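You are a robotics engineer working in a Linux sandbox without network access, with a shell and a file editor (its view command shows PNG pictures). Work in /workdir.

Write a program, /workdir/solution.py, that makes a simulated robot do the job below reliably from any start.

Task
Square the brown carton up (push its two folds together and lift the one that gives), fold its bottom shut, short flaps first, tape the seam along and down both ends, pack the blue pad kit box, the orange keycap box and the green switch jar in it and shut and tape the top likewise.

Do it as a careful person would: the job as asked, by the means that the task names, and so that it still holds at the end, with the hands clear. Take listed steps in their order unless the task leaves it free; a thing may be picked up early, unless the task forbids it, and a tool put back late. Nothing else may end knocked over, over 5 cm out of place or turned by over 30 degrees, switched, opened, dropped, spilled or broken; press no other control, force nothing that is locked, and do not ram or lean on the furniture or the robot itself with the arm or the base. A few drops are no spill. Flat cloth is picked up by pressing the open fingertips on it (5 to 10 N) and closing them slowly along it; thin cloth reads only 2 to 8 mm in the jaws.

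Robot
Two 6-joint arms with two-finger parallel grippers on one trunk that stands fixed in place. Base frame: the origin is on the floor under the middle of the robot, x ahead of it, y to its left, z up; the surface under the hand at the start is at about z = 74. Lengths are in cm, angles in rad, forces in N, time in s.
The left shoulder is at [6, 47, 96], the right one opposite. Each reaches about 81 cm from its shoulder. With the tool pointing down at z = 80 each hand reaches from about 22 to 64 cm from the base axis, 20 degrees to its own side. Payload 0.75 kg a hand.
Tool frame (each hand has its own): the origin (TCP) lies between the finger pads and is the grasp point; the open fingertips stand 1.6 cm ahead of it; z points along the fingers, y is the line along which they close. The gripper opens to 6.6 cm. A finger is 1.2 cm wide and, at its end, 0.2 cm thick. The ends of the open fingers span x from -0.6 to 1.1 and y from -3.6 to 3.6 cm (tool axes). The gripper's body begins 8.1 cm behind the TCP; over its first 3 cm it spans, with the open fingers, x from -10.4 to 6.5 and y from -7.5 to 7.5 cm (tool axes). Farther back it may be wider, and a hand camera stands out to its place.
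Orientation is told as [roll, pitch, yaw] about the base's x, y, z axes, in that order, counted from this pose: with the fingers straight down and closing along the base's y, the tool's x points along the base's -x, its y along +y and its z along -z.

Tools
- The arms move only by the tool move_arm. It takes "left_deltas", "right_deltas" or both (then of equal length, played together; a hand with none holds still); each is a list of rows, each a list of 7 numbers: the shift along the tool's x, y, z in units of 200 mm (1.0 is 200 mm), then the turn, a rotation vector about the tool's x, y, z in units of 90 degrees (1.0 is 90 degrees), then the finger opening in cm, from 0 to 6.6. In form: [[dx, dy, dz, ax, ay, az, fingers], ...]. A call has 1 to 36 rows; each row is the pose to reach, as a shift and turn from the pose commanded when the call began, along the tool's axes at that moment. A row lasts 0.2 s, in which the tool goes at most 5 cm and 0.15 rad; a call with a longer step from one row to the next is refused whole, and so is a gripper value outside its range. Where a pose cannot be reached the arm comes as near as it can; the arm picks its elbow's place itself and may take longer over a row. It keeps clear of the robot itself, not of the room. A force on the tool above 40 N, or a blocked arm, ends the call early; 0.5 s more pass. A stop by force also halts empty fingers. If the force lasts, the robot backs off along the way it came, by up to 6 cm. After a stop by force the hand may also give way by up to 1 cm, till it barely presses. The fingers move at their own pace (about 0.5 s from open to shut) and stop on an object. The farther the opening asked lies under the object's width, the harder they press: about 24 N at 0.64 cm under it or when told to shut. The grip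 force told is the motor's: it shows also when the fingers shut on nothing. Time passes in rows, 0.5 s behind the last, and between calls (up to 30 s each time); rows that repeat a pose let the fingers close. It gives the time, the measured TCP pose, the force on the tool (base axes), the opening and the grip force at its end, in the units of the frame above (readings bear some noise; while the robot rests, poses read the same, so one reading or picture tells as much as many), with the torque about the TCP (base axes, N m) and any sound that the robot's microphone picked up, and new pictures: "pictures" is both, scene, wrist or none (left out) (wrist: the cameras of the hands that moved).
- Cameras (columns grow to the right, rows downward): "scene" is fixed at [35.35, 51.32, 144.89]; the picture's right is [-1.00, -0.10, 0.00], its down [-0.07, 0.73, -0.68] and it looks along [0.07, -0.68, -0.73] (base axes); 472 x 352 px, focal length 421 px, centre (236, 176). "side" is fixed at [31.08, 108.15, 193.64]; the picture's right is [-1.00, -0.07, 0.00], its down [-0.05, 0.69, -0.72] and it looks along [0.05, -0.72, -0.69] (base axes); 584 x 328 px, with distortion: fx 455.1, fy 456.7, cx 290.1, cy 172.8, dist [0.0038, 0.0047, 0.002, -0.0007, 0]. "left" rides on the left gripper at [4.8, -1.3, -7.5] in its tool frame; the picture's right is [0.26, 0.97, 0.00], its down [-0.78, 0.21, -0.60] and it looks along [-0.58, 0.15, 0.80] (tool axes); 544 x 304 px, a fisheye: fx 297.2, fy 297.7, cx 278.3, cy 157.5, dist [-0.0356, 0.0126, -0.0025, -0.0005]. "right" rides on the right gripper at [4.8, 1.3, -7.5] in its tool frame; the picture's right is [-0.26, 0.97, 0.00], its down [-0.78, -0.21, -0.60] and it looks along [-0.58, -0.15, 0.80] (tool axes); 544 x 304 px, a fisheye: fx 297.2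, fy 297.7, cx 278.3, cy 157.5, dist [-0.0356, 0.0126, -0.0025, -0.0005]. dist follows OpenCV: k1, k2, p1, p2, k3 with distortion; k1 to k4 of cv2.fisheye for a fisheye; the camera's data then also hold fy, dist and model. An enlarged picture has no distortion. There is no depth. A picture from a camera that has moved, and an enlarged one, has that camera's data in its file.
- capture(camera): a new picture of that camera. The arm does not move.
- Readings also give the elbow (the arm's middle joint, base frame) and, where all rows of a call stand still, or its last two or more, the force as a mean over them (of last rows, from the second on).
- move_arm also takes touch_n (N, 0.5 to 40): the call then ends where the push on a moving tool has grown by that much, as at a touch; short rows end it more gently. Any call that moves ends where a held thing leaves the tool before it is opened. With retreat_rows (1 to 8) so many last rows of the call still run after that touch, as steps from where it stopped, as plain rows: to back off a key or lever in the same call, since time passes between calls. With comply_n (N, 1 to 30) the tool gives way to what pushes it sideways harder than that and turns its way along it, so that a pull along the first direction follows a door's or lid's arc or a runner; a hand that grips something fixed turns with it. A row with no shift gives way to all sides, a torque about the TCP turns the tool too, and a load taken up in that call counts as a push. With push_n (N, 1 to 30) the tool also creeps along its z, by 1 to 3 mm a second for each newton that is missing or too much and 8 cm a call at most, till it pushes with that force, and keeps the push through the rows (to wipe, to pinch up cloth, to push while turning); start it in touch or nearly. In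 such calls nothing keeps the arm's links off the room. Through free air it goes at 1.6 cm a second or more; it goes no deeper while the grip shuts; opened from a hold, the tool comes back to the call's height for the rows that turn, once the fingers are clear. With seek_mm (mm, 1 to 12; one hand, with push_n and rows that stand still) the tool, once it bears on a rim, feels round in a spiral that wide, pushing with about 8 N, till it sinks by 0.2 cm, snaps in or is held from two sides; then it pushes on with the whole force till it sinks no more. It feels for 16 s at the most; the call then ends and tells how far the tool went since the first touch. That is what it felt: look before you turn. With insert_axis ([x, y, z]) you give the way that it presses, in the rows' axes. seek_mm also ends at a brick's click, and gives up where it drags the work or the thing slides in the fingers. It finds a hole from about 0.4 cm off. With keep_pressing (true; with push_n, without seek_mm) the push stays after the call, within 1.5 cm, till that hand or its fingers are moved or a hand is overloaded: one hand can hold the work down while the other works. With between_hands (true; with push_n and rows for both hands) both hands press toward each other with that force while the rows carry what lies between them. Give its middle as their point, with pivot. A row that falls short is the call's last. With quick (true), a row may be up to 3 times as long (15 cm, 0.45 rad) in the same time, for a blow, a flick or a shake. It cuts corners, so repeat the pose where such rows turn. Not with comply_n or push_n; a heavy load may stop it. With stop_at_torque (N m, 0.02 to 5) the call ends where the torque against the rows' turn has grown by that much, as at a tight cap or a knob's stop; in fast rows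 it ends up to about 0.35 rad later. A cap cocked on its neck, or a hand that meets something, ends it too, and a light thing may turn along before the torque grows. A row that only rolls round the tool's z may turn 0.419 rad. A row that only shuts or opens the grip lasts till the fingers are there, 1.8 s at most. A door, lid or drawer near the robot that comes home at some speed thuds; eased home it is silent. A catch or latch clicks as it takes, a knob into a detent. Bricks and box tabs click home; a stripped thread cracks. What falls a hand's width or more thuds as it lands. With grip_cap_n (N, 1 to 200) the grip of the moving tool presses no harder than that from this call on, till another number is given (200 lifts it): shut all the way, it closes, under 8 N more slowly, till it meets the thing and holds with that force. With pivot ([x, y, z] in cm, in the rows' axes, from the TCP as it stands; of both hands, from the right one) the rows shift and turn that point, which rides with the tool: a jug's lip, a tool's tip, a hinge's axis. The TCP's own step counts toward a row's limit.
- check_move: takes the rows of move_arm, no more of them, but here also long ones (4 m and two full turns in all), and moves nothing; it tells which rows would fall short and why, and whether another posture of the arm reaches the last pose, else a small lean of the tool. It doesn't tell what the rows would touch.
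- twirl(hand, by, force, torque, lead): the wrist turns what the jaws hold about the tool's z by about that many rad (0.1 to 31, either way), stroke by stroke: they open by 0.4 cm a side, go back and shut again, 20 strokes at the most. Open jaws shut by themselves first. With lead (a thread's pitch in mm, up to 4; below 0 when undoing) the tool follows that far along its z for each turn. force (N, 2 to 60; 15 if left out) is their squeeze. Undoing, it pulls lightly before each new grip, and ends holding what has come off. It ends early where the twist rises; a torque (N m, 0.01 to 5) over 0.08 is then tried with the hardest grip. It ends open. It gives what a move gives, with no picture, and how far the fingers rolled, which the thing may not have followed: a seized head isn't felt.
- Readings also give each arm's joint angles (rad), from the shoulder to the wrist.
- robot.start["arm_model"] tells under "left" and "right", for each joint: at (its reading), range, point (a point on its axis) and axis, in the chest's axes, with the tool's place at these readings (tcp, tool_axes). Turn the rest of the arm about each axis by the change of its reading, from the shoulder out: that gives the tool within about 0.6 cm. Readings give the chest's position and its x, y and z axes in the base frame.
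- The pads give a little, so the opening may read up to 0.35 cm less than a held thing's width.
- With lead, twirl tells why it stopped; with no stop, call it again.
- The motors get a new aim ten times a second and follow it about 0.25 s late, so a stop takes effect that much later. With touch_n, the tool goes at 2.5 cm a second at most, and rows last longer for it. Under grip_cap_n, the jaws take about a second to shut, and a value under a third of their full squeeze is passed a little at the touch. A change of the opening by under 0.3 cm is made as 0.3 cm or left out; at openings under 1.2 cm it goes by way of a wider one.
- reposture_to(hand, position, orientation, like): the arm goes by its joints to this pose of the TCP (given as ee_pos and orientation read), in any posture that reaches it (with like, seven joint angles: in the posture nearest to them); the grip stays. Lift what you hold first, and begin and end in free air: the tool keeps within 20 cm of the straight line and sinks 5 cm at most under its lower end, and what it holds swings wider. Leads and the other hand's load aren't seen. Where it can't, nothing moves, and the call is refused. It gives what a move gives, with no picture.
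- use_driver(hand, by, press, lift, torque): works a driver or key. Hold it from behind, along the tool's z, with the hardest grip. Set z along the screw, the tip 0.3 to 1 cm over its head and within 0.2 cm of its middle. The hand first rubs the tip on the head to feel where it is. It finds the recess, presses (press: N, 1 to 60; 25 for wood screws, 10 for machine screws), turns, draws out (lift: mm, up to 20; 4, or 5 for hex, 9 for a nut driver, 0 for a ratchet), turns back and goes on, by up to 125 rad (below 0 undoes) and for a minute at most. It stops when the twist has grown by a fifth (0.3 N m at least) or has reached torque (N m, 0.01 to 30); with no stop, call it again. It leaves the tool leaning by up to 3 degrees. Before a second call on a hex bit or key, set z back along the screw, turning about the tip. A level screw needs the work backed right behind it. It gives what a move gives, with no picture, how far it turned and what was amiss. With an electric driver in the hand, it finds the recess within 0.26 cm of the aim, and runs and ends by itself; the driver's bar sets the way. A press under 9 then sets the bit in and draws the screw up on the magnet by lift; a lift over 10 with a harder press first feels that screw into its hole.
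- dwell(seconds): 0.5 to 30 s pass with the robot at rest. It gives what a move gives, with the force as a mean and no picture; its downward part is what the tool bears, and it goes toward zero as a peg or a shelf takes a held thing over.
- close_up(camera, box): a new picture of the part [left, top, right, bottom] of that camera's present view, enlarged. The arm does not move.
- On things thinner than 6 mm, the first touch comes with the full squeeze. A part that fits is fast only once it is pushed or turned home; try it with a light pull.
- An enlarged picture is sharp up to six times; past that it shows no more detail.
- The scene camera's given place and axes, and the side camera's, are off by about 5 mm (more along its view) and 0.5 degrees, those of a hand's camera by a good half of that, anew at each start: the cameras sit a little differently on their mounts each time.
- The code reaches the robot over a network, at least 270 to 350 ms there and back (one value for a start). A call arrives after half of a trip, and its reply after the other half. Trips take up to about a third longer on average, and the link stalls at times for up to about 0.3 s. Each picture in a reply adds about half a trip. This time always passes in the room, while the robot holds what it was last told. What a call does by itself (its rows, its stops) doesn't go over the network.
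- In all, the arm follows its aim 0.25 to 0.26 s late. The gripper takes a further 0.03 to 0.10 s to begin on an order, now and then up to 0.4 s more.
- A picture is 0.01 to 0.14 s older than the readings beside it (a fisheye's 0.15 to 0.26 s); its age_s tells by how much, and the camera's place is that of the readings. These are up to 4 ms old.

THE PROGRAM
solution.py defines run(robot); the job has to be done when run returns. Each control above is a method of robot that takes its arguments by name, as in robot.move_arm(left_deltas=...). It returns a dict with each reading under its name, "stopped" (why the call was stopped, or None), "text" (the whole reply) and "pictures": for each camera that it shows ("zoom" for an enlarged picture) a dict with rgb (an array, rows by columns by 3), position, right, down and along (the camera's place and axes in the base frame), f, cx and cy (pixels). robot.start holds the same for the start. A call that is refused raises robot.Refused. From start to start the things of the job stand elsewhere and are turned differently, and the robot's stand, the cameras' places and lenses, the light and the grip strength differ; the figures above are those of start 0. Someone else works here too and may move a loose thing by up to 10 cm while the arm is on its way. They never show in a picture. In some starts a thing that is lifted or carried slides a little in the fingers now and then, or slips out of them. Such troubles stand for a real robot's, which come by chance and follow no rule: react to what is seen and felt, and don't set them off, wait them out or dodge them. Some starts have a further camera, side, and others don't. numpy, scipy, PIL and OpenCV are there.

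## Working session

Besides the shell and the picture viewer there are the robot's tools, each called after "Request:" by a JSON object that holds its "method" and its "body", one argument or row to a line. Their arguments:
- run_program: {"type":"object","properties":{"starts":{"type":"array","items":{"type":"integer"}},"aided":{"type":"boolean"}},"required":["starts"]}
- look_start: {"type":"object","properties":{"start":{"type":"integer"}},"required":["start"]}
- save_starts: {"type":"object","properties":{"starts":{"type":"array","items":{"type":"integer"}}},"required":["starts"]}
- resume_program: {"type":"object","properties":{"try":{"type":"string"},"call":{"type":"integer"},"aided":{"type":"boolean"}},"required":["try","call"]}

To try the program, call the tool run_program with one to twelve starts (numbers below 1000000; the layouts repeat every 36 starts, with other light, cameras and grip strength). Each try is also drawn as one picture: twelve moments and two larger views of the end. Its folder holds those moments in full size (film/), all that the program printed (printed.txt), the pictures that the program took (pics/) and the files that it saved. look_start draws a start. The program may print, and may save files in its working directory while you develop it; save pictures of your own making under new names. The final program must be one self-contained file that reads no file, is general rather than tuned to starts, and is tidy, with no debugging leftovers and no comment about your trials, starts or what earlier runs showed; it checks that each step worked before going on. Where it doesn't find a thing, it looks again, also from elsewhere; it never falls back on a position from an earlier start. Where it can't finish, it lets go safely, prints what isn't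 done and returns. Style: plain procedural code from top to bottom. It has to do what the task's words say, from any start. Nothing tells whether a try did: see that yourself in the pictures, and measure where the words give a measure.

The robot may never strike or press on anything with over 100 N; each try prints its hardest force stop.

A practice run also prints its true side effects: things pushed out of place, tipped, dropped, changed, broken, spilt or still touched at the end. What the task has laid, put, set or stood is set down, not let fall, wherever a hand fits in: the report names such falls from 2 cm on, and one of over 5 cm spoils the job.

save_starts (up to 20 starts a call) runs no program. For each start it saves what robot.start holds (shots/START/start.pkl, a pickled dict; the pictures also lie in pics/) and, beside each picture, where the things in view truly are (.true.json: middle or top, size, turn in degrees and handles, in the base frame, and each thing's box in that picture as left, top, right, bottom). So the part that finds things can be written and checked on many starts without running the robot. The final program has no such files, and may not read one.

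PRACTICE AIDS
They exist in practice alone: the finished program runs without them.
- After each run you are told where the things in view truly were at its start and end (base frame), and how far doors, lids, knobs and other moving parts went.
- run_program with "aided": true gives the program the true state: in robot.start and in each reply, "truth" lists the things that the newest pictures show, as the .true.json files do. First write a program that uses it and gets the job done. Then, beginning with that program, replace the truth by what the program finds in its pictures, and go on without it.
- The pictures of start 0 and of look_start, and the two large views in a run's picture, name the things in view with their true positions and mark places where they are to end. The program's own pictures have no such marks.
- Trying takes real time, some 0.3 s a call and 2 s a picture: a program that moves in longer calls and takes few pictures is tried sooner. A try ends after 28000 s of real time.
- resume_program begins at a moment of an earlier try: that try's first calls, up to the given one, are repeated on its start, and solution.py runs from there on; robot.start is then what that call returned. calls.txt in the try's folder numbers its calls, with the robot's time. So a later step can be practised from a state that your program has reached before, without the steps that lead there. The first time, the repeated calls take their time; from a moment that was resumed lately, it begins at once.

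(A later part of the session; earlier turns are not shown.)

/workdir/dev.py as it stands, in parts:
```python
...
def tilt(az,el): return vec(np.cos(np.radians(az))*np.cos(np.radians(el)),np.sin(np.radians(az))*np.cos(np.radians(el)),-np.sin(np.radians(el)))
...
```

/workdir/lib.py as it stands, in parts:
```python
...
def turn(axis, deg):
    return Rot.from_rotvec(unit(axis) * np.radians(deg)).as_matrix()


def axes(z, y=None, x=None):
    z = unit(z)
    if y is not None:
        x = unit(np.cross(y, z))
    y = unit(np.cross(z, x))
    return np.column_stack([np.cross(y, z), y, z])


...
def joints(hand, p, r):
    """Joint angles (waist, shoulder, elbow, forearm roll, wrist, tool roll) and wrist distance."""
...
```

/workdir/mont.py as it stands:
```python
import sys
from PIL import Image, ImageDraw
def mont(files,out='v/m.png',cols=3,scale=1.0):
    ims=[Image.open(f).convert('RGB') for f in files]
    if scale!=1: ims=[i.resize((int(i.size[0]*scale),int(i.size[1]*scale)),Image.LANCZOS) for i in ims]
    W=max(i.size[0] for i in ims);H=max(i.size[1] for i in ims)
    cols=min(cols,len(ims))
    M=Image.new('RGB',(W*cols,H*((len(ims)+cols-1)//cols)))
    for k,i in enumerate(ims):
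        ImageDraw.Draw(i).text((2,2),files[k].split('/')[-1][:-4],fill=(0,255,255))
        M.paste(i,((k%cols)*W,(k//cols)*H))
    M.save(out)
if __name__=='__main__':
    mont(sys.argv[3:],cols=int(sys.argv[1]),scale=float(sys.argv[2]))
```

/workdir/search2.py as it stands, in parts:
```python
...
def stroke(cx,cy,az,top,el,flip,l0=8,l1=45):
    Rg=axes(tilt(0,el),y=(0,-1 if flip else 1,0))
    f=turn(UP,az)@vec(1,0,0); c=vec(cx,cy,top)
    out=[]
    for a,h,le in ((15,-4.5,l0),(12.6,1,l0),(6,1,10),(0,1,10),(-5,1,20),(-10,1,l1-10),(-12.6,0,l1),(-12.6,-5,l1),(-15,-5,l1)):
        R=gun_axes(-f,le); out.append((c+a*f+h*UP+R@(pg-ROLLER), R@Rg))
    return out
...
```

```bash
cd /workdir && ls runs | tail -40; for r in 015 016 020; do echo "#### $r"; cat runs/${r}*/solution.py; done
```

```text
003_start1
004_start8
005_start32
006_start32
007_start32
008_start32
009_start17
010_start17
011_start17
012_start17
013_start6
014_start42
014_start6
014_start79
015_start6
016_start6
017_start6
018_start6
019_start6
020_start6
021_start6
022_start6
023_start6
024_start6
025_start6
026_start6
027_start6
028_start6
029_start6
030_start6
031_start6
032_start6
033_start6
034_start6
035_start6
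036_start6
037_start6
#### 015
import sys; sys.path.insert(0,'/workdir')
from dev import *
def run(robot):
    robot=start(robot)
    Z=lambda n: tr(n,zoom(n,(38,-8,80),20,'side'))
    RL=axes(tilt(-90,65),x=(-1,0,0)); RR=axes(tilt(90,72),x=(-1,0,0))
    move(left=(tip((47.3,2,80),RL),RL,0),right=(tip((47.3,-25,80),RR),RR,0)); st('a'); settle(); st('b')
    move(left=(tip((47.3,2,74.7),RL),RL),right=(tip((47.3,-25,74.9),RR),RR),step=1); st('press')
    move(left=(tip((37,0,74.7),RL),RL),right=(tip((37,-27,74.9),RR),RR),step=1); st('drag')
    move(left=(tip((38,0,80),RL),RL),right=(tip((38,-27,80),RR),RR)); st('up')
    r=shot('drag','side'); tr('drag',r)
    T=truth(r)['brown carton']; c=vec(*T['centre']); u=turn(UP,T['yaw'])@vec(1,0,0); az=T['yaw']
    c[2]=74
    A=c-11*u; B=c+11*u
    n=np.cross(UP,u)
    RL=axes(tilt(az,58),x=-n); RR=axes(tilt(az+180,60),x=-n)
    sg=np.sign(RR[2,1]); g=1.3
    hi=(0.4,sg*(g/2+0.2),1.6)
    move(left=(tip(A-1.2*u+3*UP,RL),RL,0),right=(tip(B+16.2*u+3*UP,RR,hi),RR,g)); st('a'); settle(); st('b')
    move(left=(tip(A-1.2*u-0.3*UP,RL),RL,0),right=(tip(B+16.2*u+0.55*UP,RR,hi),RR),step=1); st('table')
    mark('ready')
    move(left=(tip(A+0.3*u-0.3*UP,RL),RL),right=(tip(B+14.2*u+0.55*UP,RR,hi),RR),step=0.5); st('in'); Z('in')
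    for ov in (0.8,1.2,1.6,2,2.5):
        move(left=(tip(A+ov*u-0.3*UP,RL),RL),right=(tip(B+(14.8-ov)*u+2.5*UP,RR,hi),RR),step=0.5); st(ov); tr()
    for th,ov in ((14,2.),(22,1.6),(35,1.),(50,.4),(70,.2),(90,.2),(100,.2)):
        F=B+(15*np.cos(np.radians(th))-ov)*u+(0.35+15*np.sin(np.radians(th)))*UP
        move(left=(tip(A+min(ov,1.5)*u-0.3*UP,RL),RL),right=(tip(F,RR,hi),RR),step=0.7)
        if th in (22,70,100): Z(f'th{th}'); st(f'th{th}')
        else: tr(th)
    mark('up')
#### 016
import sys; sys.path.insert(0,'/workdir')
from dev import *
def run(robot):
    robot=start(robot,'015',28)
    Z=lambda n: tr(n,zoom(n,(38,-4,80),22,'side'))
    c=vec(38.3,-5.9,74); az=-88; u=turn(UP,az)@vec(1,0,0)
    A=c-11*u; B=c+11*u
    n=np.cross(UP,u)
    RL=axes(tilt(az,47),x=-n); RR=axes(tilt(az+180,60),x=-n)
    sg=np.sign(RR[2,1]); g=1.3
    hi=(0.4,sg*(g/2+0.2),1.6)
    def F(th,ov=0,dn=0): return (tip(B+(15*np.cos(np.radians(th))-ov)*u+(0.35+15*np.sin(np.radians(th))-dn)*UP,RR,hi),RR)
    move(left=(tip(A+0.2*u-0.2*UP,RL),RL)); Z('lean')
    move(right=F(84,0.2),step=0.7); Z('84'); st('84')
    mark('84')
    move(right=F(88,0.2,0.5),step=0.7); st('88')
    move(left=[(tip(A-6*u+3*UP,RL),RL),(tip(A-20*u+16*UP,RL),RL)]); Z('left gone')
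    mark('left gone')
    for top in (130,150,165):
        move(right=[F(t,0,0.3) for t in range(90,top+1,5)],step=1); Z(top); st(top,['right'])
        move(right=[F(t,0,0.0) for t in range(top,89,-5)],step=1); tr('back',shot('b','side')); st('back',['right'])
        p,R=F(90)
        move(right=(p+3*u+3*UP,R)); Z('free')
        robot.dwell(seconds=5); tr('later',robot.capture(camera='side'))
        T=truth(robot.capture(camera='side')); t=T['brown carton']; th=T['brown carton left wall']['now']
        c=vec(*t['centre']); c[2]=74; u=turn(UP,t['yaw'])@vec(1,0,0); A=c-11*u; B=c+11*u
        move(right=[F(th,-2,-2),F(th,0,0)]+[F(t,0.2,0.3) for t in np.linspace(th,90,4)],step=1); Z('again')
#### 020
import sys; sys.path.insert(0,'/workdir')
from dev import *
def run(robot):
    robot=start(robot,'016',69)
    Z=lambda n: zoom(n,(36,-2,90),22,'side')
    c,u,n,w=trb('start',dry=((38.4,4.4,81.9),(.03,-1,0),(1,.03,0)))
    move(left=(vec(35,32,100),axes(tilt(-60,60),x=(-1,0,0)),0))
    R=axes(w,x=u)
    edge=c+7.68*n-12.75*w
    move(right=[(vec(34,-14,100),DOWN_AXES,5),(edge-2*w+5*UP,R,5),(edge-2*w+1.5*UP,R),(edge+2*w,R)]); settle(['right']); st('front',['right'])
    move(right=(edge+8.6*w,R),step=1.5); st('in',['right']); c0=trb('in')[0]
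    move(right=[(None,None,0)]*3); st('grip',['right']); trb('grip')
    p0=edge+8.6*w
    def carry(cn,M): return (cn+M@(p0-c0),M@R)
    goal=vec(36,-2,74+12.75)
    via=vec(34,-10,0)
    path=[carry(c0+2*UP,np.eye(3))]+[carry(vec(*(c0+(via-c0)*t)[:2],c0[2]+h),turn(-u,a)) for t,h,a in ((.4,6,15),(.8,8,35),(1,8.5,55),(1,8.3,75),(1,7.5,90))]
    path+=[carry(vec(*(via+(goal-via)*t)[:2],c0[2]+7.5),turn(UP,-92*t)@turn(-u,90)) for t in (.33,.66,1)]
    move(right=path,step=2); trb('up'); st('up',['right'])
    move(right=carry(goal-0.3*UP,turn(UP,-92)@turn(-u,90)),step=0.7); trb('down'); st('down',['right'])
    move(right=[(None,None,3)]*3)
    p,R=S['aim']['right']; move(right=(p+12*UP,R)); c,u,n,w=trb('free',dry=((36,-2,86.7),(-1,0,0),(0,0,-1))); Z('free')
    mark('standing')
    H=74+17.45
    for end,lean in ((1,10),(-1,33)):      # +u points to the robot
        inw=-end*u
        R=axes(vec(np.sin(np.radians(lean)),0.2,-np.cos(np.radians(lean))),x=(0,-1,0))
        P=lambda d,h:(tip(vec(c[0],c[1]+1,H+h)+(d-11)*inw,R),R,0)
        move(right=[P(-3,10),P(-3,5)]); move(right=[P(3.5,5),P(3.5,0)],step=1.5); trb('90'); Z('s90')
        move(right=[P(3.5,-3)]*6,step=1); st('over',['right']); trb('over'); Z('over')
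        move(right=[P(3.5,11)]); c,u,n,w=trb('released')
    Z('shorts')
    mark('shorts')
```

```bash
cd /workdir && for r in 028 030 031 033 036 037; do echo "#### $r"; cat runs/${r}*/solution.py; done; cat search3.py
```

```text
#### 028
import sys; sys.path.insert(0,'/workdir')
from dev import *
def run(robot):
    robot=start(robot,'027',218)
    Z=lambda n: zoom(n,(36,-4,92),18,'side')
    rim=91.45
    c,u,n,w=trb('s',dry=((37.3,-5.7,86.6),(-.25,-.97,0),(0,0,-1)))
    def H(side,al,r,g,le=20):
        inw=side*u
        z=np.sin(np.radians(le))*inw-np.cos(np.radians(le))*UP
        a=np.radians(al)
        q=vec(c[0],c[1],rim)+(r*np.sin(a)-11-0.35*np.cos(a))*inw+(r*np.cos(a)+0.35*np.sin(a))*UP
        R=axes(z,x=np.cross(u,UP))
        return (tip(q,R,(0.4,side*g/2,1.6)),R,g)
    B=lambda *a:dict(left=[H(1,*x) for x in a],right=[H(-1,*x) for x in a])
    move(**B((55,5.5,0),(90,4.5,0),(120,4.3,0,12),(150,4.3,0,10)),step=1); trb(150); st(''); Z(150)
    move(**B((55,5.5,0)),step=1.5); trb('  released')
    move(**B((20,11,0))); trb('end')
    mark('shorts')
    # yaw
    out=np.cross(u,UP); out=-out if out[0]>0 else out
    R=axes(-UP,x=u)
    P=vec(c[0],c[1],rim)
    move(left=(vec(33,22,106),DOWN_AXES,4))
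    move(right=[(P+7.7*out+11*UP,R,4),(P+7.7*out+5.5*UP,R)]); move(right=[(None,None,0)]*3); trb('pinch')
    ang=(-90-np.degrees(np.arctan2(out[1],out[0])))%360
    g=vec(36,-3,rim)
    move(right=[(P+t*(g-P)+turn(UP,ang*t)@out*7.7+5.5*UP,turn(UP,ang*t)@R) for t in np.linspace(.125,1,8)],step=2); trb('yawed')
    p,R=S['aim']['right']
    move(right=[(None,None,3)]*2+[(p+5.5*UP,R)])
    c,u,n,w=trb('free',dry=((36,-3,86.6),(1,0,0),(0,0,-1)))
    mark('along x')
    f=u if u[0]>0 else -u; l=np.cross(UP,f)
    def H(side,al,r,g,le=20,off=0):
        inw=-side*l
        z=np.sin(np.radians(le))*inw-np.cos(np.radians(le))*UP
        a=np.radians(al)
        q=vec(c[0],c[1],91.8)+(r*np.sin(a)-7.5-0.35*np.cos(a))*inw+(r*np.cos(a)+0.35*np.sin(a))*UP+off*f
        R=axes(z,x=-f)
        return (tip(q,R,(0.4,side*g/2,1.6)),R,g)
    B=lambda *a:dict(left=[H(1,*x) for x in a],right=[H(-1,*x) for x in a])
    move(**B((-12,11,4,30),(-12,6.5,4,30))); settle(); Z('a')
    for a in ((10,6.5,4,30),(25,6.3,4,35),(40,6,3,40),(60,5.5,2,42),(75,5,0,42),(92,4.7,0,42)):
        move(**B(a),step=1); trb(a); st('')
        if a[0] in (25,60,92): Z(a[0])
    mark('longs')
#### 030
import sys; sys.path.insert(0,'/workdir')
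from dev import *
def run(robot):
    robot=start(robot,'028',231)
    Z=lambda n: zoom(n,(36,-4,92),18,'side')
    rim=91.45
    c,u,n,w=trb('s',dry=((37.3,-5.7,86.6),(-.25,-.97,0),(0,0,-1)))
    def H(side,al,r,g,le=20):
        inw=side*u
        z=np.sin(np.radians(le))*inw-np.cos(np.radians(le))*UP
        a=np.radians(al)
        q=vec(c[0],c[1],rim)+(r*np.sin(a)-11-0.35*np.cos(a))*inw+(r*np.cos(a)+0.35*np.sin(a))*UP
        R=axes(z,x=np.cross(u,UP))
        return (tip(q,R,(0.4,side*g/2,1.6)),R,g)
    B=lambda *a:dict(left=[H(1,*x) for x in a],right=[H(-1,*x) for x in a])
    for top,wait in ((150,20),(165,1),(165,1),(165,20)):
        move(**B((65,5.5,0),(90,4.5,0),(120,4.3,0,12),(top,4.3,0,10)),step=1.5); trb(top); st('')
        robot.dwell(seconds=wait); trb(f'held {wait}')
        move(**B((90,4.5,0),(55,5.5,0)),step=2); trb('  released')
        robot.dwell(seconds=4); trb('  later')
    move(**B((20,11,0))); trb('end'); Z('end')
    mark('shorts')
#### 031
import sys; sys.path.insert(0,'/workdir')
from dev import *
def run(robot):
    robot=start(robot,'030',286)
    Z=lambda n: zoom(n,(36,-4,92),18,'side')
    rim=91.45
    c,u,n,w=trb('s',dry=((37.3,-5.7,86.6),(-.25,-.97,0),(0,0,-1)))
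    out=np.cross(u,UP); out=-out if out[0]>0 else out
    R=axes(-UP,x=u)
    P=vec(c[0],c[1],rim)
    move(left=swing('left',vec(33,22,106),DOWN_AXES,4))
    move(right=[(P+7.7*out+11*UP,R,4),(P+7.7*out+5.5*UP,R)]); move(right=[(None,None,0)]*3); trb('pinch')
    ang=(-90-np.degrees(np.arctan2(out[1],out[0])))%360
    g=vec(36,-3,rim)
    move(right=[(P+t*(g-P)+turn(UP,ang*t)@out*7.7+5.5*UP,turn(UP,ang*t)@R) for t in np.linspace(.125,1,8)],step=2); trb('yawed')
    p,R=S['aim']['right']
    move(right=[(None,None,3)]*2+[(p+5.5*UP,R)])
    c,u,n,w=trb('free',dry=((36,-3,86.6),(1,0,0),(0,0,-1)))
    mark('along x')
    f=u if u[0]>0 else -u; l=np.cross(UP,f)
    def H(side,al,r,g,le=20,off=0):
        inw=-side*l
        z=np.sin(np.radians(le))*inw-np.cos(np.radians(le))*UP
        a=np.radians(al)
        q=vec(c[0],c[1],91.8)+(r*np.sin(a)-7.5-0.35*np.cos(a))*inw+(r*np.cos(a)+0.35*np.sin(a))*UP+off*f
        R=axes(z,x=-f)
        return (tip(q,R,(0.4,side*g/2,1.6)),R,g)
    B=lambda *a:dict(left=[H(1,*x) for x in a],right=[H(-1,*x) for x in a])
    move(left=swing('left',*H(1,-8,11,4,30)),right=swing('right',*H(-1,-8,11,4,30)))
    move(**B((-12,6.5,4,30))); settle(); Z('a')
    for a in ((10,6.5,4,30),(25,6.3,4,35),(40,6,3,40),(60,5.5,2,42),(75,5,0,42),(92,4.7,0,42),(98,4.7,0,42)):
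        move(**B(a),step=1); trb(a); st('')
        if a[0] in (25,60,92): Z(a[0])
    mark('longs')
    robot.dwell(seconds=10)
    move(**B((60,5.5,0,42),(40,6,0,42),(20,10,0,42))); trb('released'); Z('rel')
    mark('released')
#### 033
import sys; sys.path.insert(0,'/workdir')
from dev import *
def run(robot):
    robot=start(robot,'031',335)
    T=allT() if not DRY else {'red tape gun':dict(centre=[49.3,-42,76.9],yaw=-10)}
    c,u,n,w=trb('s',T,dry=((36.4,-2.6,86.6),(1,0,0),(0,0,-1)))
    f=u if u[0]>0 else -u; l=np.cross(UP,f); top=92.15
    P=lambda a,h: vec(c[0],c[1],top+h)+a*f
    RL=axes(lean(f,20,0),x=f)
    G=dict(centre=[49.3,-42,76.9],yaw=-10)
    RG=turn(UP,G['yaw']); gc=vec(*G['centre'])
    Rg=axes(tilt(0,58),y=(0,1,0)); pg=vec(-5.3,-1.75,0)
    def hand(roller,R): return roller+R@(pg-ROLLER), R@Rg
    p,R=hand(gc+RG@ROLLER,RG)
    move(right=swing('right',p+8*UP,R,5),left=swing('left',tip(P(-6,9),RL),RL,6.6)); settle()
    move(right=(p,R),step=1.5); st('at')
    move(right=[(None,None,0)]*2); st('grip',['right'])
    move(right=(p+14*UP,R),step=1.5); st('lift',['right'])
    for h in (2,0,-1):
        move(left=(tip(P(-6,h),RL),RL),step=1); trb(h); st(h,['left'])
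    zoom('hold',(38,-10,92),25,'side')
    s=-f; RN=gun_axes(s,10)
    move(right=hand(vec(53,-18,87),RN)); settle(['right']); st('nose',['right'])
    move(right=hand(P(15,-5),RN)); settle(['right']); st('nose',['right'])
    if not DRY: log(allT().get('red tape gun'))
    zoom('nose',(48,-3,92),18,'side'); zoom('nose',(48,-3,92),18)
    mark('nose')
#### 036
import sys; sys.path.insert(0,'/workdir')
from dev import *
def run(robot):
    robot=start(robot,'033',367)
    c=vec(36.7,-2.6,86.6); f=vec(1,0,0); l=np.cross(UP,f); top=92.15
    P=lambda a,h: vec(c[0],c[1],top+h)+a*f
    RL=turn(f,4)@axes(lean(f,20,0),x=f)
    Rg=axes(tilt(0,54),y=(0,1,0)); pg=vec(-5.5,-1.75,0)
    def hand(a,h,le):
        R=gun_axes(-f,le); return P(a,h)+R@(pg-ROLLER), R@Rg
    def look(n,pic=True,a=5):
        st(n,['right']); log('   tq',S['reply']['right_torque'])
        if DRY: return
        T=allT(); trb(n,T); g=T.get('red tape gun')
        if g:
            gc,h=vec(*g['centre']),vec(*g['handles'][0]); d=h-gc
            le=np.degrees(np.arctan2(-d[0],d[2]))-10.6; R=gun_axes(-f,le)
            log('   lean',round(le,1),'roller',gc+R@ROLLER-P(0,0)-vec(0,1.5*d[1],0),g['tilt'])
        if pic: zoom(str(n),P(a,0),14,'side')
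    move(left=(tip(P(-6,-1.6),RL),RL,4),right=hand(14.5,-5,5),step=1)
    for a in (11,10,9):
        move(right=hand(a,-5,5),step=0.5); look(f'wall {a}',a==9)
    move(right=hand(9,-3,5),step=0.3); look('up1',0)
    move(right=hand(9,-1,5),step=0.3); look('up2')
    move(right=hand(10,0.5,5),step=0.3); look('edge1',0)
    move(right=hand(10,1.0,8),step=0.3); look('edge2')
    move(right=[hand(9,0.3,10),hand(7,0,10)],step=0.4); look('top',0)
    move(right=hand(0,0,10),step=0.7); look('mid')
    mark('mid')
    move(left=(tip(P(-6,3),RL),RL),step=1); look('left off',0)
    R2=axes(lean(f,0,-30),x=f)
    move(left=[(tip(P(-6,3)+8*l,R2),R2,0),(tip(P(2,2)+6*l,R2),R2),(tip(P(2,-0.8)+6*l,R2),R2)],step=1.5)
    move(right=hand(-11,0,10),step=0.7); look('end',a=-2)
    mark('end')
    move(right=hand(-11,4,10),step=0.7); look('lift',a=-2)
    move(right=hand(-11,9,10),left=(tip(P(2,8)+9*l,R2),R2),step=1.5); robot.dwell(seconds=10); look('off',a=0)
#### 037
import sys; sys.path.insert(0,'/workdir')
from dev import *
def run(robot):
    robot=start(robot,'036',417)
    c=vec(36.3,-1.9,86.6); f=unit((1,0.03,0)); l=np.cross(UP,f); top=92.15
    P=lambda a,h: vec(c[0],c[1],top+h)+a*f
    pg=vec(-5.5,-1.75,0)
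    def hand(a,h,le,el=54,y=0):
        Rg=axes(tilt(0,el),y=(0,1,0))
        R=gun_axes(-f,le); return P(a,h)+y*l+R@(pg-ROLLER), R@Rg
    def look(n,pic=True,a=0):
        st(n,['right']); log('   tq',S['reply']['right_torque'])
        if DRY: return
        T=allT(); trb(n,T); g=T.get('red tape gun')
        if g:
            gc,h=vec(*g['centre']),vec(*g['handles'][0]); d=h-gc
            le=np.degrees(np.arctan2(-d[0],d[2]))-10.6; R=gun_axes(-f,le)
            log('   lean',round(le,1),'roller',gc+R@ROLLER-P(0,0)-vec(0,1.5*d[1],0),g['tilt'],'dy',round(d[1],2))
        if pic: zoom(str(n),P(a,0),12,'side')
    move(left=swing('left',vec(33,22,106),DOWN_AXES,0))
    for name,a0,a1,h,el,y in (('hard',6,1,-0.8,54,0),('flat',0,-4,0,52,0),('flat hard',-4,-7,-0.8,52,0),('tilt',-7,-10,-0.8,57,0)):
        move(right=hand(a0,4,10,el,y)); look(name+' above',0)
        move(right=hand(a0,h,10,el,y),step=0.7); look(name+' on',0)
        move(right=hand(a1,h,10,el,y),step=0.5); look(name+' end',0)
        move(right=[hand(a1,4,10,el,y),hand(a1-3,7,10,el,y)],step=1); zoom(name,P(0,0),12,'side')
from search2 import *
def H(c,inw,half,al,r,g,le,x):
    z=np.sin(np.radians(le))*inw-np.cos(np.radians(le))*UP
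    a=np.radians(al)
    q=c-0.4*UP+(r*np.sin(a)-half-0.35*np.cos(a))*inw+(r*np.cos(a)+0.35*np.sin(a))*UP
    R=axes(z,x=x)
    return (q-R@vec(0.4,0,1.6)+R@vec(0,g/2,0)*np.sign(R[:,1]@inw),R)
def allp(cx,cy,az,top):
    f=turn(UP,az)@vec(1,0,0); l=np.cross(UP,f); c=vec(cx,cy,top); o={}
    o['g28']=path_margin('right',stroke(cx,cy,az,top,28,1)); o['g45']=path_margin('right',stroke(cx,cy,az,top,45,1))
    o['hold']=path_margin('left',hold(cx,cy,az,top))
    o['sR']=path_margin('right',[H(c,-f,11,*x,-l) for x in ((-8,9,3,5),(-12,6.5,3,5),(55,6,3,14),(90,4.5,0,14),(145,4.3,0,8))])
    o['sL']=path_margin('left',[H(c,f,11,*x,l) for x in ((-8,9,3,15),(-12,6.5,3,15),(55,6,3,24),(90,4.5,0,24),(145,4.3,0,10))])
    o['lL']=path_margin('left',[H(c,-l,7.5,*x,-f) for x in ((-8,9,3,10),(-12 if top>90 else -35,6.5,3,10),(25,6.3,3,28),(60,5.5,2,38),(92,4.7,0,38))])
    o['lR']=path_margin('right',[H(c,l,7.5,*x,-f) for x in ((-8,9,3,10),(-12 if top>90 else -35,6.5,3,10),(25,6.3,3,28),(60,5.5,2,38),(92,4.7,0,38))])
    return o
for az in (-15,-20,-25,-30,-35,-40):
    best=[]
    for cx,cy in itertools.product(range(33,39,1),range(-10,2,1)):
        o=[allp(cx,cy,az,top) for top in (92.15,84.9)]
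        best.append((min(v[0] for x in o for v in x.values()),cx,cy,o))
    best.sort(key=lambda x:-x[0])
    print(az,[(round(b[0],2),)+b[1:3] for b in best[:4]],' '.join(f"{k}:{v[1]:.1f}/{min(v[2],best[0][3][1][k][2]):.2f}" for k,v in best[0][3][0].items()))
```

```bash
cd /workdir && cat search2.py; ls runs/037_start6 runs/037_start6/film | head -60; python3 mont.py 2 1 start0/pics/000_scene.png start0/pics/000_side.png start0/pics/000_left.png start0/pics/000_right.png
```

```text
from dev import *
import itertools
pg=vec(-5.3,-1.75,0)
def path_margin(h,ps):
    Q=[joints(h,p,R) for p,R in ps]; q=np.array([x[0] for x in Q]); d=np.array([x[1] for x in Q])
    q[:,5]=np.unwrap(q[:,5]); q[:,3]=np.unwrap(q[:,3])
    return min((59.5-d.max())/10,(q-LO).min(),(HI-q).min(),q[:,4].min()-0.15),d.max(),q[:,4].min(),q[:,5].min(),q[:,5].max()
def stroke(cx,cy,az,top,el,flip,l0=8,l1=45):
    Rg=axes(tilt(0,el),y=(0,-1 if flip else 1,0))
    f=turn(UP,az)@vec(1,0,0); c=vec(cx,cy,top)
    out=[]
    for a,h,le in ((15,-4.5,l0),(12.6,1,l0),(6,1,10),(0,1,10),(-5,1,20),(-10,1,l1-10),(-12.6,0,l1),(-12.6,-5,l1),(-15,-5,l1)):
        R=gun_axes(-f,le); out.append((c+a*f+h*UP+R@(pg-ROLLER), R@Rg))
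    return out
def hold(cx,cy,az,top):
    f=turn(UP,az)@vec(1,0,0); l=np.cross(UP,f); c=vec(cx,cy,top)
    RL=axes(lean(f,20,0),x=-f); R2=axes(lean(f,0,-30),x=-f)
    return [(tip(c-6*f,RL),RL),(tip(c-6*f+7*UP,RL),RL),(tip(c+3*f+6*l,R2),R2)]
if __name__=='__main__':
 for el,flip in ((52,0),(52,1),(28,1)):
  for az in (30,20,10,0,-10,-20,-30,-45):
    best=[]
    for cx,cy in itertools.product(range(33,43,2),range(-18,4,2)):
        m=[path_margin('right',stroke(cx,cy,az,top,el,flip)) for top in (92.15,84.9)]+[path_margin('left',hold(cx,cy,az,92.15))]
        best.append((min(x[0] for x in m),cx,cy,m))
    best.sort(key=lambda x:-x[0])
    print(el,flip,az,[(round(b[0],2),)+b[1:3] for b in best[:3]],*[np.array(x[1:]) for x in best[0][3]])
runs/037_start6:
calls.txt
film
film.png
log.txt
pics
printed.txt
s01_hard.png
s02_flat.png
s03_flat hard.png
s04_tilt.png
solution.py
state

runs/037_start6/film:
00_491s.png
01_518s.png
02_563s.png
03_566s.png
04_570s.png
05_579s.png
06_582s.png
07_591s.png
08_594s.png
09_599s.png
10_606s.png
11_609s.png
```

View /workdir/v/m.png

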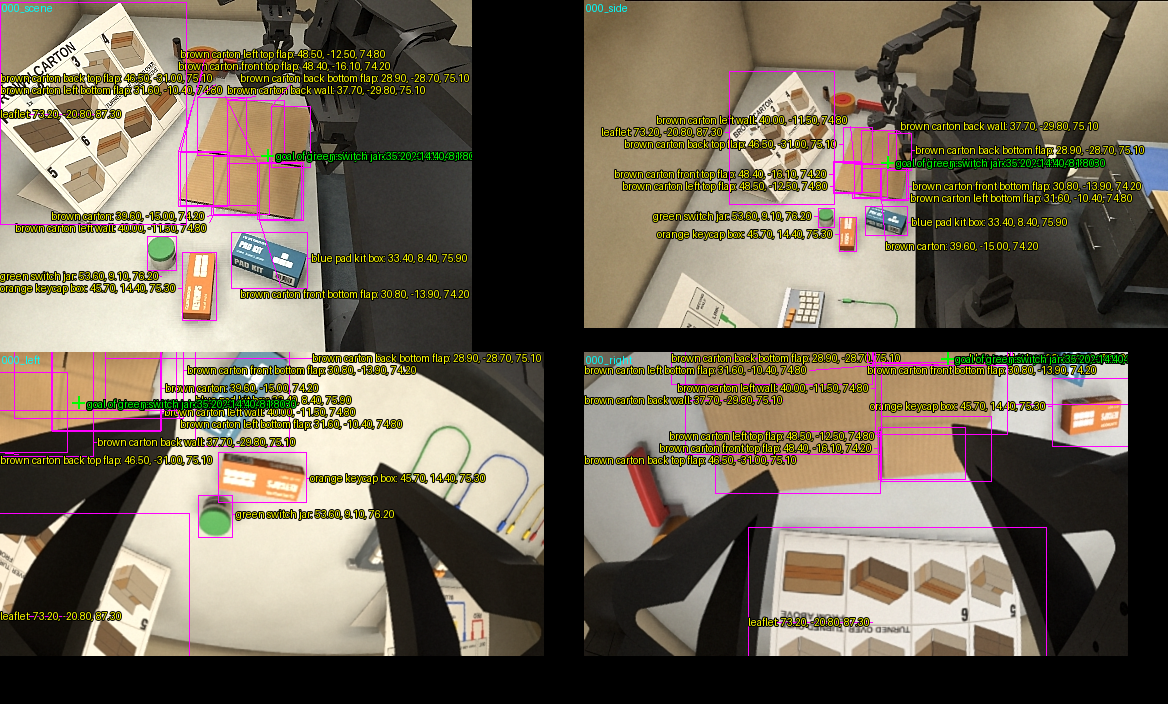

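View /workdir/runs/037_start6/film.png

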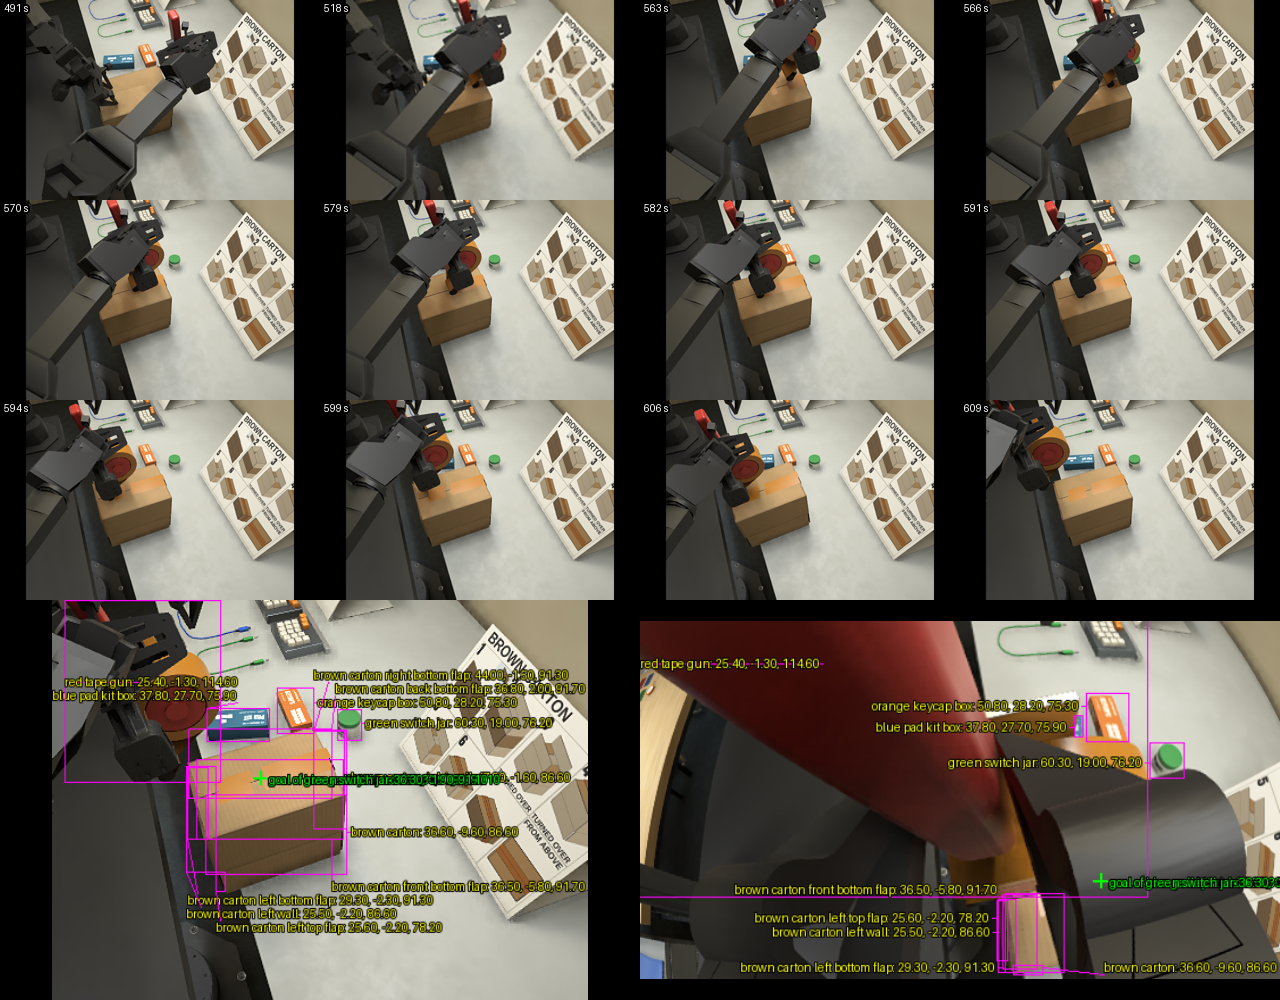

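```bash
cd /workdir && ls v runs/003_start1 runs/003_start1/pics runs/004_start8 | head -80; cat shots/0/pics/000_scene.true.json | head -c 5000
```

```text
runs/003_start1:
calls.txt
film.png
printed.txt
solution.py

runs/004_start8:
calls.txt
film.png
printed.txt
solution.py

v:
m.png
{"time_s": 0.0, "things": [{"name": "brown carton", "centre": [39.6, -15.0, 74.2], "size": [22.0, 10.1, 0.4], "yaw": -97.0, "tilt": 0, "foot_top_z": [74.0, 74.3], "box": [211, 205, 259, 215]}, {"name": "blue pad kit box", "centre": [33.4, 8.4, 75.9], "size": [13.0, 5.4, 3.8], "yaw": 163.0, "tilt": 0, "foot_top_z": [74.0, 77.8], "box": [231, 232, 307, 288]}, {"name": "brown carton inside", "top": [35.2, -14.4, 81.8], "size": [20.8, 13.8], "yaw": -97.0}, {"name": "orange keycap box", "centre": [45.7, 14.4, 75.3], "size": [12.0, 4.8, 2.6], "yaw": -87.0, "tilt": 0, "foot_top_z": [74.0, 76.6], "box": [182, 252, 216, 320]}, {"name": "green switch jar", "centre": [53.6, 9.1, 76.2], "size": [5.0, 5.0, 4.5], "yaw": -69.0, "tilt": 0, "foot_top_z": [74.0, 78.5], "box": [147, 236, 176, 270]}, {"name": "brown carton back wall", "centre": [37.7, -29.8, 75.1], "moves": "turns", "axis": [-0.99, 0.12, 0.0], "pivot": [36.3, -40.8, 74.9], "now": 178.0, "shut_open": [90.0, 0.0], "box": [227, 100, 284, 163]}, {"name": "brown carton back bottom flap", "centre": [28.9, -28.7, 75.1], "handles": [[25.5, -31.9, 75.1]], "moves": "turns", "axis": [-0.12, -0.99, 0.0], "pivot": [32.7, -29.2, 75.1], "now": 0.0, "shut_open": [90.0, 0.0], "box": [271, 106, 310, 167]}, {"name": "brown carton front bottom flap", "centre": [30.8, -13.9, 74.2], "handles": [[28.3, -10.0, 74.2]], "moves": "turns", "axis": [0.12, 0.99, 0.0], "pivot": [34.6, -14.3, 74.2], "now": 0.0, "shut_open": [90.0, 0.0], "box": [259, 162, 303, 220]}, {"name":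 "brown carton left wall", "centre": [40.0, -11.5, 74.8], "moves": "turns", "axis": [-0.99, 0.12, 0.0], "pivot": [39.1, -18.9, 74.9], "now": 2.0, "shut_open": [90.0, 0.0], "box": [213, 156, 269, 214]}, {"name": "brown carton left bottom flap", "centre": [31.6, -10.4, 74.8], "handles": [[28.3, -12.4, 74.9]], "moves": "turns", "axis": [-0.12, -0.99, 0.03], "pivot": [35.4, -10.9, 74.8], "now": 0.0, "shut_open": [90.0, 0.0], "box": [257, 163, 301, 219]}, {"name": "brown carton back top flap", "centre": [46.5, -31.0, 75.1], "handles": [[49.5, -31.3, 75.1]], "moves": "turns", "axis": [0.12, 0.99, 0.0], "pivot": [42.7, -30.5, 75.1], "now": 0.0, "shut_open": [90.0, 0.0], "box": [197, 97, 246, 155]}, {"name": "brown carton front top flap", "centre": [48.4, -16.1, 74.2], "handles": [[51.4, -16.4, 74.2]], "moves": "turns", "axis": [-0.12, -0.99, 0.0], "pivot": [44.6, -15.6, 74.2], "now": 0.0, "shut_open": [90.0, 0.0], "box": [178, 151, 227, 206]}, {"name": "brown carton left top flap", "centre": [48.5, -12.5, 74.8], "handles": [[51.4, -12.9, 74.8]], "moves": "turns", "axis": [0.12, 0.99, -0.03], "pivot": [44.7, -12.1, 74.8], "now": 0.0, "shut_open": [90.0, 0.0], "box": [180, 152, 229, 205]}, {"name": "leaflet", "centre": [73.2, -20.8, 87.3], "size": [42.0, 19.3, 26.5], "yaw": -109.0, "tilt": 0, "foot_top_z": [74.0, 100.5], "box": [0, 2, 186, 224]}]}ls: cannot access 'runs/003_start1/pics': No such file or directory
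```

```bash
cd /workdir && ls runs/009_start17 runs/009_start17/pics | head -40; python3 - <<'E'
import json,glob
import numpy as np
for s in range(36):
    T={}
    cams={}
    for f in glob.glob(f'shots/{s}/pics/*.true.json'):
        for t in json.load(open(f))['things']: T[t['name']]=t
    for c in ('scene','side'):
        try:
            j=json.load(open(f'shots/{s}/pics/000_{c}.json')); cams[c]=np.round(j['position']).astype(int).tolist()
        except Exception as e: pass
    f=lambda n:(f"({T[n]['centre'][0]:.0f},{T[n]['centre'][1]:.0f},{T[n]['yaw']:.0f})" if n in T else '-')
    print(s,'C',f('brown carton'),'b',f('blue pad kit box'),'o',f('orange keycap box'),'j',f('green switch jar'),'L',f('leaflet'),'g',f('red tape gun'),cams.get('scene'),'side' in cams)
E
```

```text
runs/009_start17:
calls.txt
film.png
log.txt
o.pkl
printed.txt
s01_scene.png
s02_scene.png
s03_side.png
s04_side.png
s05_w.png
s06_w.png
s10_r74.2.png
s10_r79.2.png
s12_r79.2.png
solution.py
0 C (40,-15,-97) b (33,8,163) o (46,14,-87) j (54,9,-69) L (73,-21,-109) g - [35, 51, 145] True
1 C (47,-10,-107) b (39,10,55) o (49,18,-93) j (59,10,-95) L - g - [11, -66, 144] True
2 C (37,-19,-90) b (27,1,-17) o (39,10,-95) j (50,4,-90) L - g - [12, -79, 140] True
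3 C (36,-21,-78) b (26,10,-55) o (40,4,55) j (50,5,-115) L (68,-21,-96) g (40,-56,-18) [-7, 46, 185] True
4 C - b (36,5,-84) o (46,8,-100) j (58,4,-88) L - g - [34, 57, 182] True
5 C (36,-18,-83) b (28,12,65) o (39,4,95) j (47,8,-68) L (66,-18,-102) g (48,-56,-25) [87, 64, 164] True
6 C (47,-4,-90) b (37,24,142) o (50,21,-90) j (60,19,-90) L - g - [28, -53, 154] True
7 C (37,-19,-90) b (26,2,-118) o (42,8,95) j (50,4,-90) L - g (39,-57,-10) [23, -77, 145] True
8 C (38,-7,-85) b (26,20,-115) o (40,13,-15) j (52,12,-82) L (63,-13,-90) g - [66, 35, 158] True
9 C (43,-14,-82) b (32,12,48) o (45,23,100) j (55,14,-85) L - g - [30, -62, 157] True
10 C - b (33,10,-163) o (46,22,-169) j (52,12,-123) L - g - [21, -60, 155] True
11 C (41,-9,-103) b (26,15,-97) o (36,20,-96) j (50,15,-107) L - g - [-8, 29, 155] True
12 C (43,-12,-73) b (31,10,-75) o (42,14,-89) j (55,6,-58) L - g - [-22, 42, 178] True
13 C (46,-20,-83) b (36,17,95) o (44,11,-86) j (52,7,-95) L - g - [10, -74, 147] True
14 C (46,-7,-89) b (36,27,-45) o (48,14,97) j (58,15,-88) L - g (50,-40,0) [3, 36, 158] True
15 C (40,-7,-99) b (30,13,-7) o (45,16,-55) j (56,14,-89) L (70,-14,-108) g - [37, 82, 165] True
16 C (42,-15,-100) b (34,6,0) o (42,18,165) j (54,9,-102) L (69,-19,-82) g - [-1, 28, 156] True
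17 C (42,-9,-90) b (34,13,105) o (46,13,72) j (55,14,-90) L - g (44,-47,-10) [5, 30, 155] True
18 C (50,-16,-106) b (39,8,-46) o (51,7,-90) j (64,9,-77) L - g - [28, -72, 148] True
19 C (48,-4,-87) b (48,16,89) o (57,16,97) j (66,15,-113) L - g - [39, 65, 129] True
20 C (42,-5,-76) b (27,22,168) o (39,18,-86) j (51,14,-76) L - g - [-38, 58, 160] True
21 C (32,-5,-89) b (26,13,170) o (41,23,-61) j (50,14,-90) L - g - [20, -69, 145] True
22 C (38,-6,-104) b (33,16,-94) o (45,18,76) j (55,12,-73) L - g - [15, -71, 139] True
23 C (39,-12,-96) b (27,15,24) o (40,8,106) j (54,9,-113) L - g - [7, 122, 173] True
24 C (40,2,-109) b (25,14,-89) o (38,28,43) j (53,16,-97) L - g - [21, -48, 155] True
25 C (44,-16,-74) b (38,16,-83) o (47,15,-78) j (57,9,-105) L (78,-15,-83) g (56,-53,12) [-36, 58, 150] True
26 C (34,-1,-70) b (28,18,156) o (39,24,-93) j (47,19,-95) L - g - [-4, 41, 152] True
27 C (42,-18,-88) b (36,13,-99) o (45,4,-103) j (55,9,-90) L - g - [21, -74, 146] True
28 C (46,-6,-106) b (33,18,38) o (46,24,-93) j (55,18,-100) L (70,-14,-91) g - [53, -59, 154] True
29 C (43,3,-86) b (26,18,-99) o (39,26,-46) j (52,19,-100) L - g - [16, -55, 150] True
30 C (47,-14,-90) b (35,10,87) o (50,11,-90) j (60,9,-90) L - g - [6, 62, 177] True
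31 C (40,-22,-86) b (26,6,62) o (40,5,64) j (50,2,-97) L - g - [28, 46, 144] True
32 C (37,-4,-90) b (28,14,125) o (41,20,77) j (50,19,-90) L - g - [20, -61, 146] True
33 C (33,-22,-76) b (30,1,-56) o (42,11,-94) j (51,4,-76) L - g - [-6, 31, 149] True
34 C (41,-17,-64) b (35,15,9) o (48,9,83) j (57,9,-94) L (73,-22,-89) g (44,-51,-24) [26, -74, 149] True
35 C (45,-17,-119) b (33,13,6) o (45,4,-90) j (56,4,-84) L (72,-20,-90) g - [91, 3, 154] Truels: cannot access 'runs/009_start17/pics': No such file or directory
```

```bash
cd /workdir && cat > t1.py <<'E'
from search2 import *
np.set_printoptions(precision=2,suppress=True,linewidth=200)
for top in (92.15,84.9):
  for el in (28,45):
    print(top,el)
    for p,R in stroke(34,-5,-20,top,el,1)[::2]:
        q,d=joints('right',p,R); print('  ',p,q,round(d,1))
def other(q):
    q=q.copy(); q[3]-=np.pi*np.sign(q[3]); q[5]-=np.pi*np.sign(q[5]); q[4]*=-1; return q
for gx,gy,yaw in ((40,-56,-18),(48,-56,-25),(39,-57,-10),(50,-40,0),(44,-47,-10),(56,-53,12),(44,-51,-24),(49,-42,-10),(36,-36,0),(45,-35,15)):
    for el in (50,70,90):
        RG=turn(UP,yaw); Rg=axes(tilt(0,el),y=(0,-1,0))
        q,d=joints('right',vec(gx,gy,76.9)+RG@pg,RG@Rg); print((gx,gy,yaw),el,q,other(q)[3:],round(d,1))
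E
python3 t1.py; sed -n 1,12p runs/037_start6/calls.txt | cut -c1-200
```

```text
92.15 28
   [ 48.58 -10.31 107.31] [ 0.66  0.4   1.06  0.16  1.2  -0.62] 55.0
   [ 39.48  -6.99 112.82] [ 0.87  0.24  1.11  0.02  1.27 -0.4 ] 54.4
   [ 25.94  -2.07 112.49] [ 1.29  0.14  1.29 -0.36  1.24  0.02] 51.7
   [ 11.43   3.22 108.17] [ 1.78  0.38  1.22 -0.9   1.48  0.41] 52.8
   [  9.17   4.04 103.17] [ 1.82  0.45  1.28 -0.91  1.43  0.54] 51.8
92.15 45
   [ 48.58 -10.31 107.31] [ 0.59  0.25  1.39  0.48  0.82 -0.89] 50.1
   [ 39.48  -6.99 112.82] [ 0.81  0.07  1.45  0.23  0.84 -0.57] 49.0
   [ 25.94  -2.07 112.49] [ 1.26 -0.03  1.62 -0.39  0.79  0.06] 45.9
   [ 11.43   3.22 108.17] [ 1.79  0.2   1.57 -1.08  1.13  0.6 ] 46.9
   [  9.17   4.04 103.17] [ 1.83  0.29  1.62 -1.14  1.12  0.76] 46.0
84.9 28
   [ 48.58 -10.31 100.06] [ 0.66  0.4   1.3   0.18  0.97 -0.66] 51.6
   [ 39.48  -6.99 105.57] [ 0.87  0.22  1.39  0.02  1.02 -0.41] 50.2
   [ 25.94  -2.07 105.24] [ 1.29  0.13  1.54 -0.4   1.01  0.12] 47.4
   [ 11.43   3.22 100.92] [ 1.78  0.42  1.41 -0.93  1.34  0.59] 49.8
   [ 9.17  4.04 95.92] [ 1.82  0.51  1.42 -0.94  1.31  0.7 ] 49.5
84.9 45
   [ 48.58 -10.31 100.06] [ 0.59  0.3   1.57  0.61  0.63 -1.07] 46.8
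   [ 39.48  -6.99 105.57] [ 0.81  0.09  1.67  0.3   0.61 -0.67] 44.8
   [ 25.94  -2.07 105.24] [ 1.26 -0.    1.83 -0.52  0.57  0.23] 41.6
   [ 11.43   3.22 100.92] [ 1.79  0.28  1.72 -1.19  1.04  0.83] 43.9
   [ 9.17  4.04 95.92] [ 1.83  0.39  1.72 -1.24  1.04  0.98] 43.8
(40, -56, -18) 50 [-0.3   0.35  2.76 -3.13  0.66 -0.  ] [ 0.01 -0.66  3.14] 17.4
(40, -56, -18) 70 [-0.31  0.23  2.56 -0.74  0.   -2.39] [ 2.4  -0.    0.75] 23.0
(40, -56, -18) 90 [-0.31  0.31  2.31 -0.    0.53 -3.13] [ 3.14 -0.53  0.01] 29.8
(48, -56, -25) 50 [-0.12  0.41  2.48 -2.67  0.46 -0.18] [ 0.47 -0.46  2.96] 25.3
(48, -56, -25) 70 [-0.18  0.36  2.27 -0.48  0.19 -2.42] [ 2.66 -0.19  0.72] 30.7
(48, -56, -25) 90 [-0.23  0.46  2.01  0.    0.68 -2.93] [ 0.   -0.68  0.21] 37.4
(39, -57, -10) 50 [-0.52  0.35  2.75  2.77  0.66  0.02] [-0.37 -0.66 -3.12] 17.5
(39, -57, -10) 70 [-0.43  0.23  2.56  1.44  0.09  1.46] [-1.7  -0.09 -1.68] 22.9
(39, -57, -10) 90 [-0.37  0.3   2.32  0.    0.52  2.94] [-3.14 -0.52 -0.2 ] 29.5
(50, -40, 0) 50 [ 0.2   0.42  2.43 -2.82  0.41 -0.14] [ 0.32 -0.41  3.  ] 26.6
(50, -40, 0) 70 [ 0.16  0.39  2.21 -0.28  0.2  -2.71] [ 2.86 -0.2   0.43] 32.3
(50, -40, 0) 90 [ 0.13  0.49  1.94  0.    0.71 -3.01] [ 0.   -0.71  0.13] 39.1
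(44, -47, -10) 50 [ 0.07  0.36  2.66 -2.85  0.58 -0.06] [ 0.29 -0.58  3.09] 20.2
(44, -47, -10) 70 [ 0.01  0.28  2.46 -0.8   0.09 -2.17] [ 2.35 -0.09  0.97] 25.7
(44, -47, -10) 90 [-0.02  0.36  2.21 -0.    0.58 -2.99] [ 3.14 -0.58  0.15] 32.5
(56, -53, 12) 50 [-0.34  0.54  2.11  1.93  0.37  0.75] [-1.21 -0.37 -2.39] 34.8
(56, -53, 12) 70 [-0.26  0.54  1.9   0.4   0.41  2.33] [-2.75 -0.41 -0.81] 39.8
(56, -53, 12) 90 [-0.19  0.66  1.61  0.    0.87  2.74] [ 0.   -0.87 -0.4 ] 46.0
(44, -51, -24) 50 [ 0.09  0.37  2.63 -2.53  0.57 -0.13] [ 0.61 -0.57  3.01] 21.1
(44, -51, -24) 70 [-0.03  0.28  2.44 -0.97  0.16 -1.81] [ 2.17 -0.16  1.33] 26.2
(44, -51, -24) 90 [-0.11  0.36  2.2   0.    0.58 -2.83] [-3.14 -0.58  0.31] 32.6
(49, -42, -10) 50 [ 0.25  0.41  2.45 -2.5   0.46 -0.26] [ 0.65 -0.46  2.88] 25.9
(49, -42, -10) 70 [ 0.17  0.37  2.26 -0.57  0.22 -2.26] [ 2.58 -0.22  0.88] 31.2
(49, -42, -10) 90 [ 0.11  0.46  1.99  0.    0.68 -2.86] [ 0.   -0.68  0.29] 37.7
(36, -36, 0) 50 [ 0.66  0.35  2.82 -2.5   0.72  0.02] [ 0.65 -0.72 -3.12] 15.5
(36, -36, 0) 70 [ 0.48  0.18  2.66 -1.68  0.16 -1.01] [ 1.47 -0.16  2.13] 20.1
(36, -36, 0) 90 [ 0.36  0.24  2.44 -0.    0.46 -2.78] [ 3.14 -0.46  0.36] 26.4
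(45, -35, 15) 50 [0.25 0.38 2.56 3.13 0.5  0.  ] [-0.02 -0.5  -3.14] 22.9
(45, -35, 15) 70 [0.25 0.32 2.35 0.03 0.11 3.11] [-3.12 -0.11 -0.03] 28.6
(45, -35, 15) 90 [0.25 0.42 2.09 0.   0.64 3.13] [ 0.   -0.64 -0.01] 35.5
1 0.9 s reposture_to
2 2.0 s reposture_to
3 4.9 s move_arm
4 6.1 s move_arm
5 7.2 s move_arm
6 8.2 s move_arm
7 10.3 s move_arm
8 13.5 s move_arm
9 14.8 s move_arm
10 15.1 s capture
11 16.8 s move_arm
12 17.8 s move_arm
```

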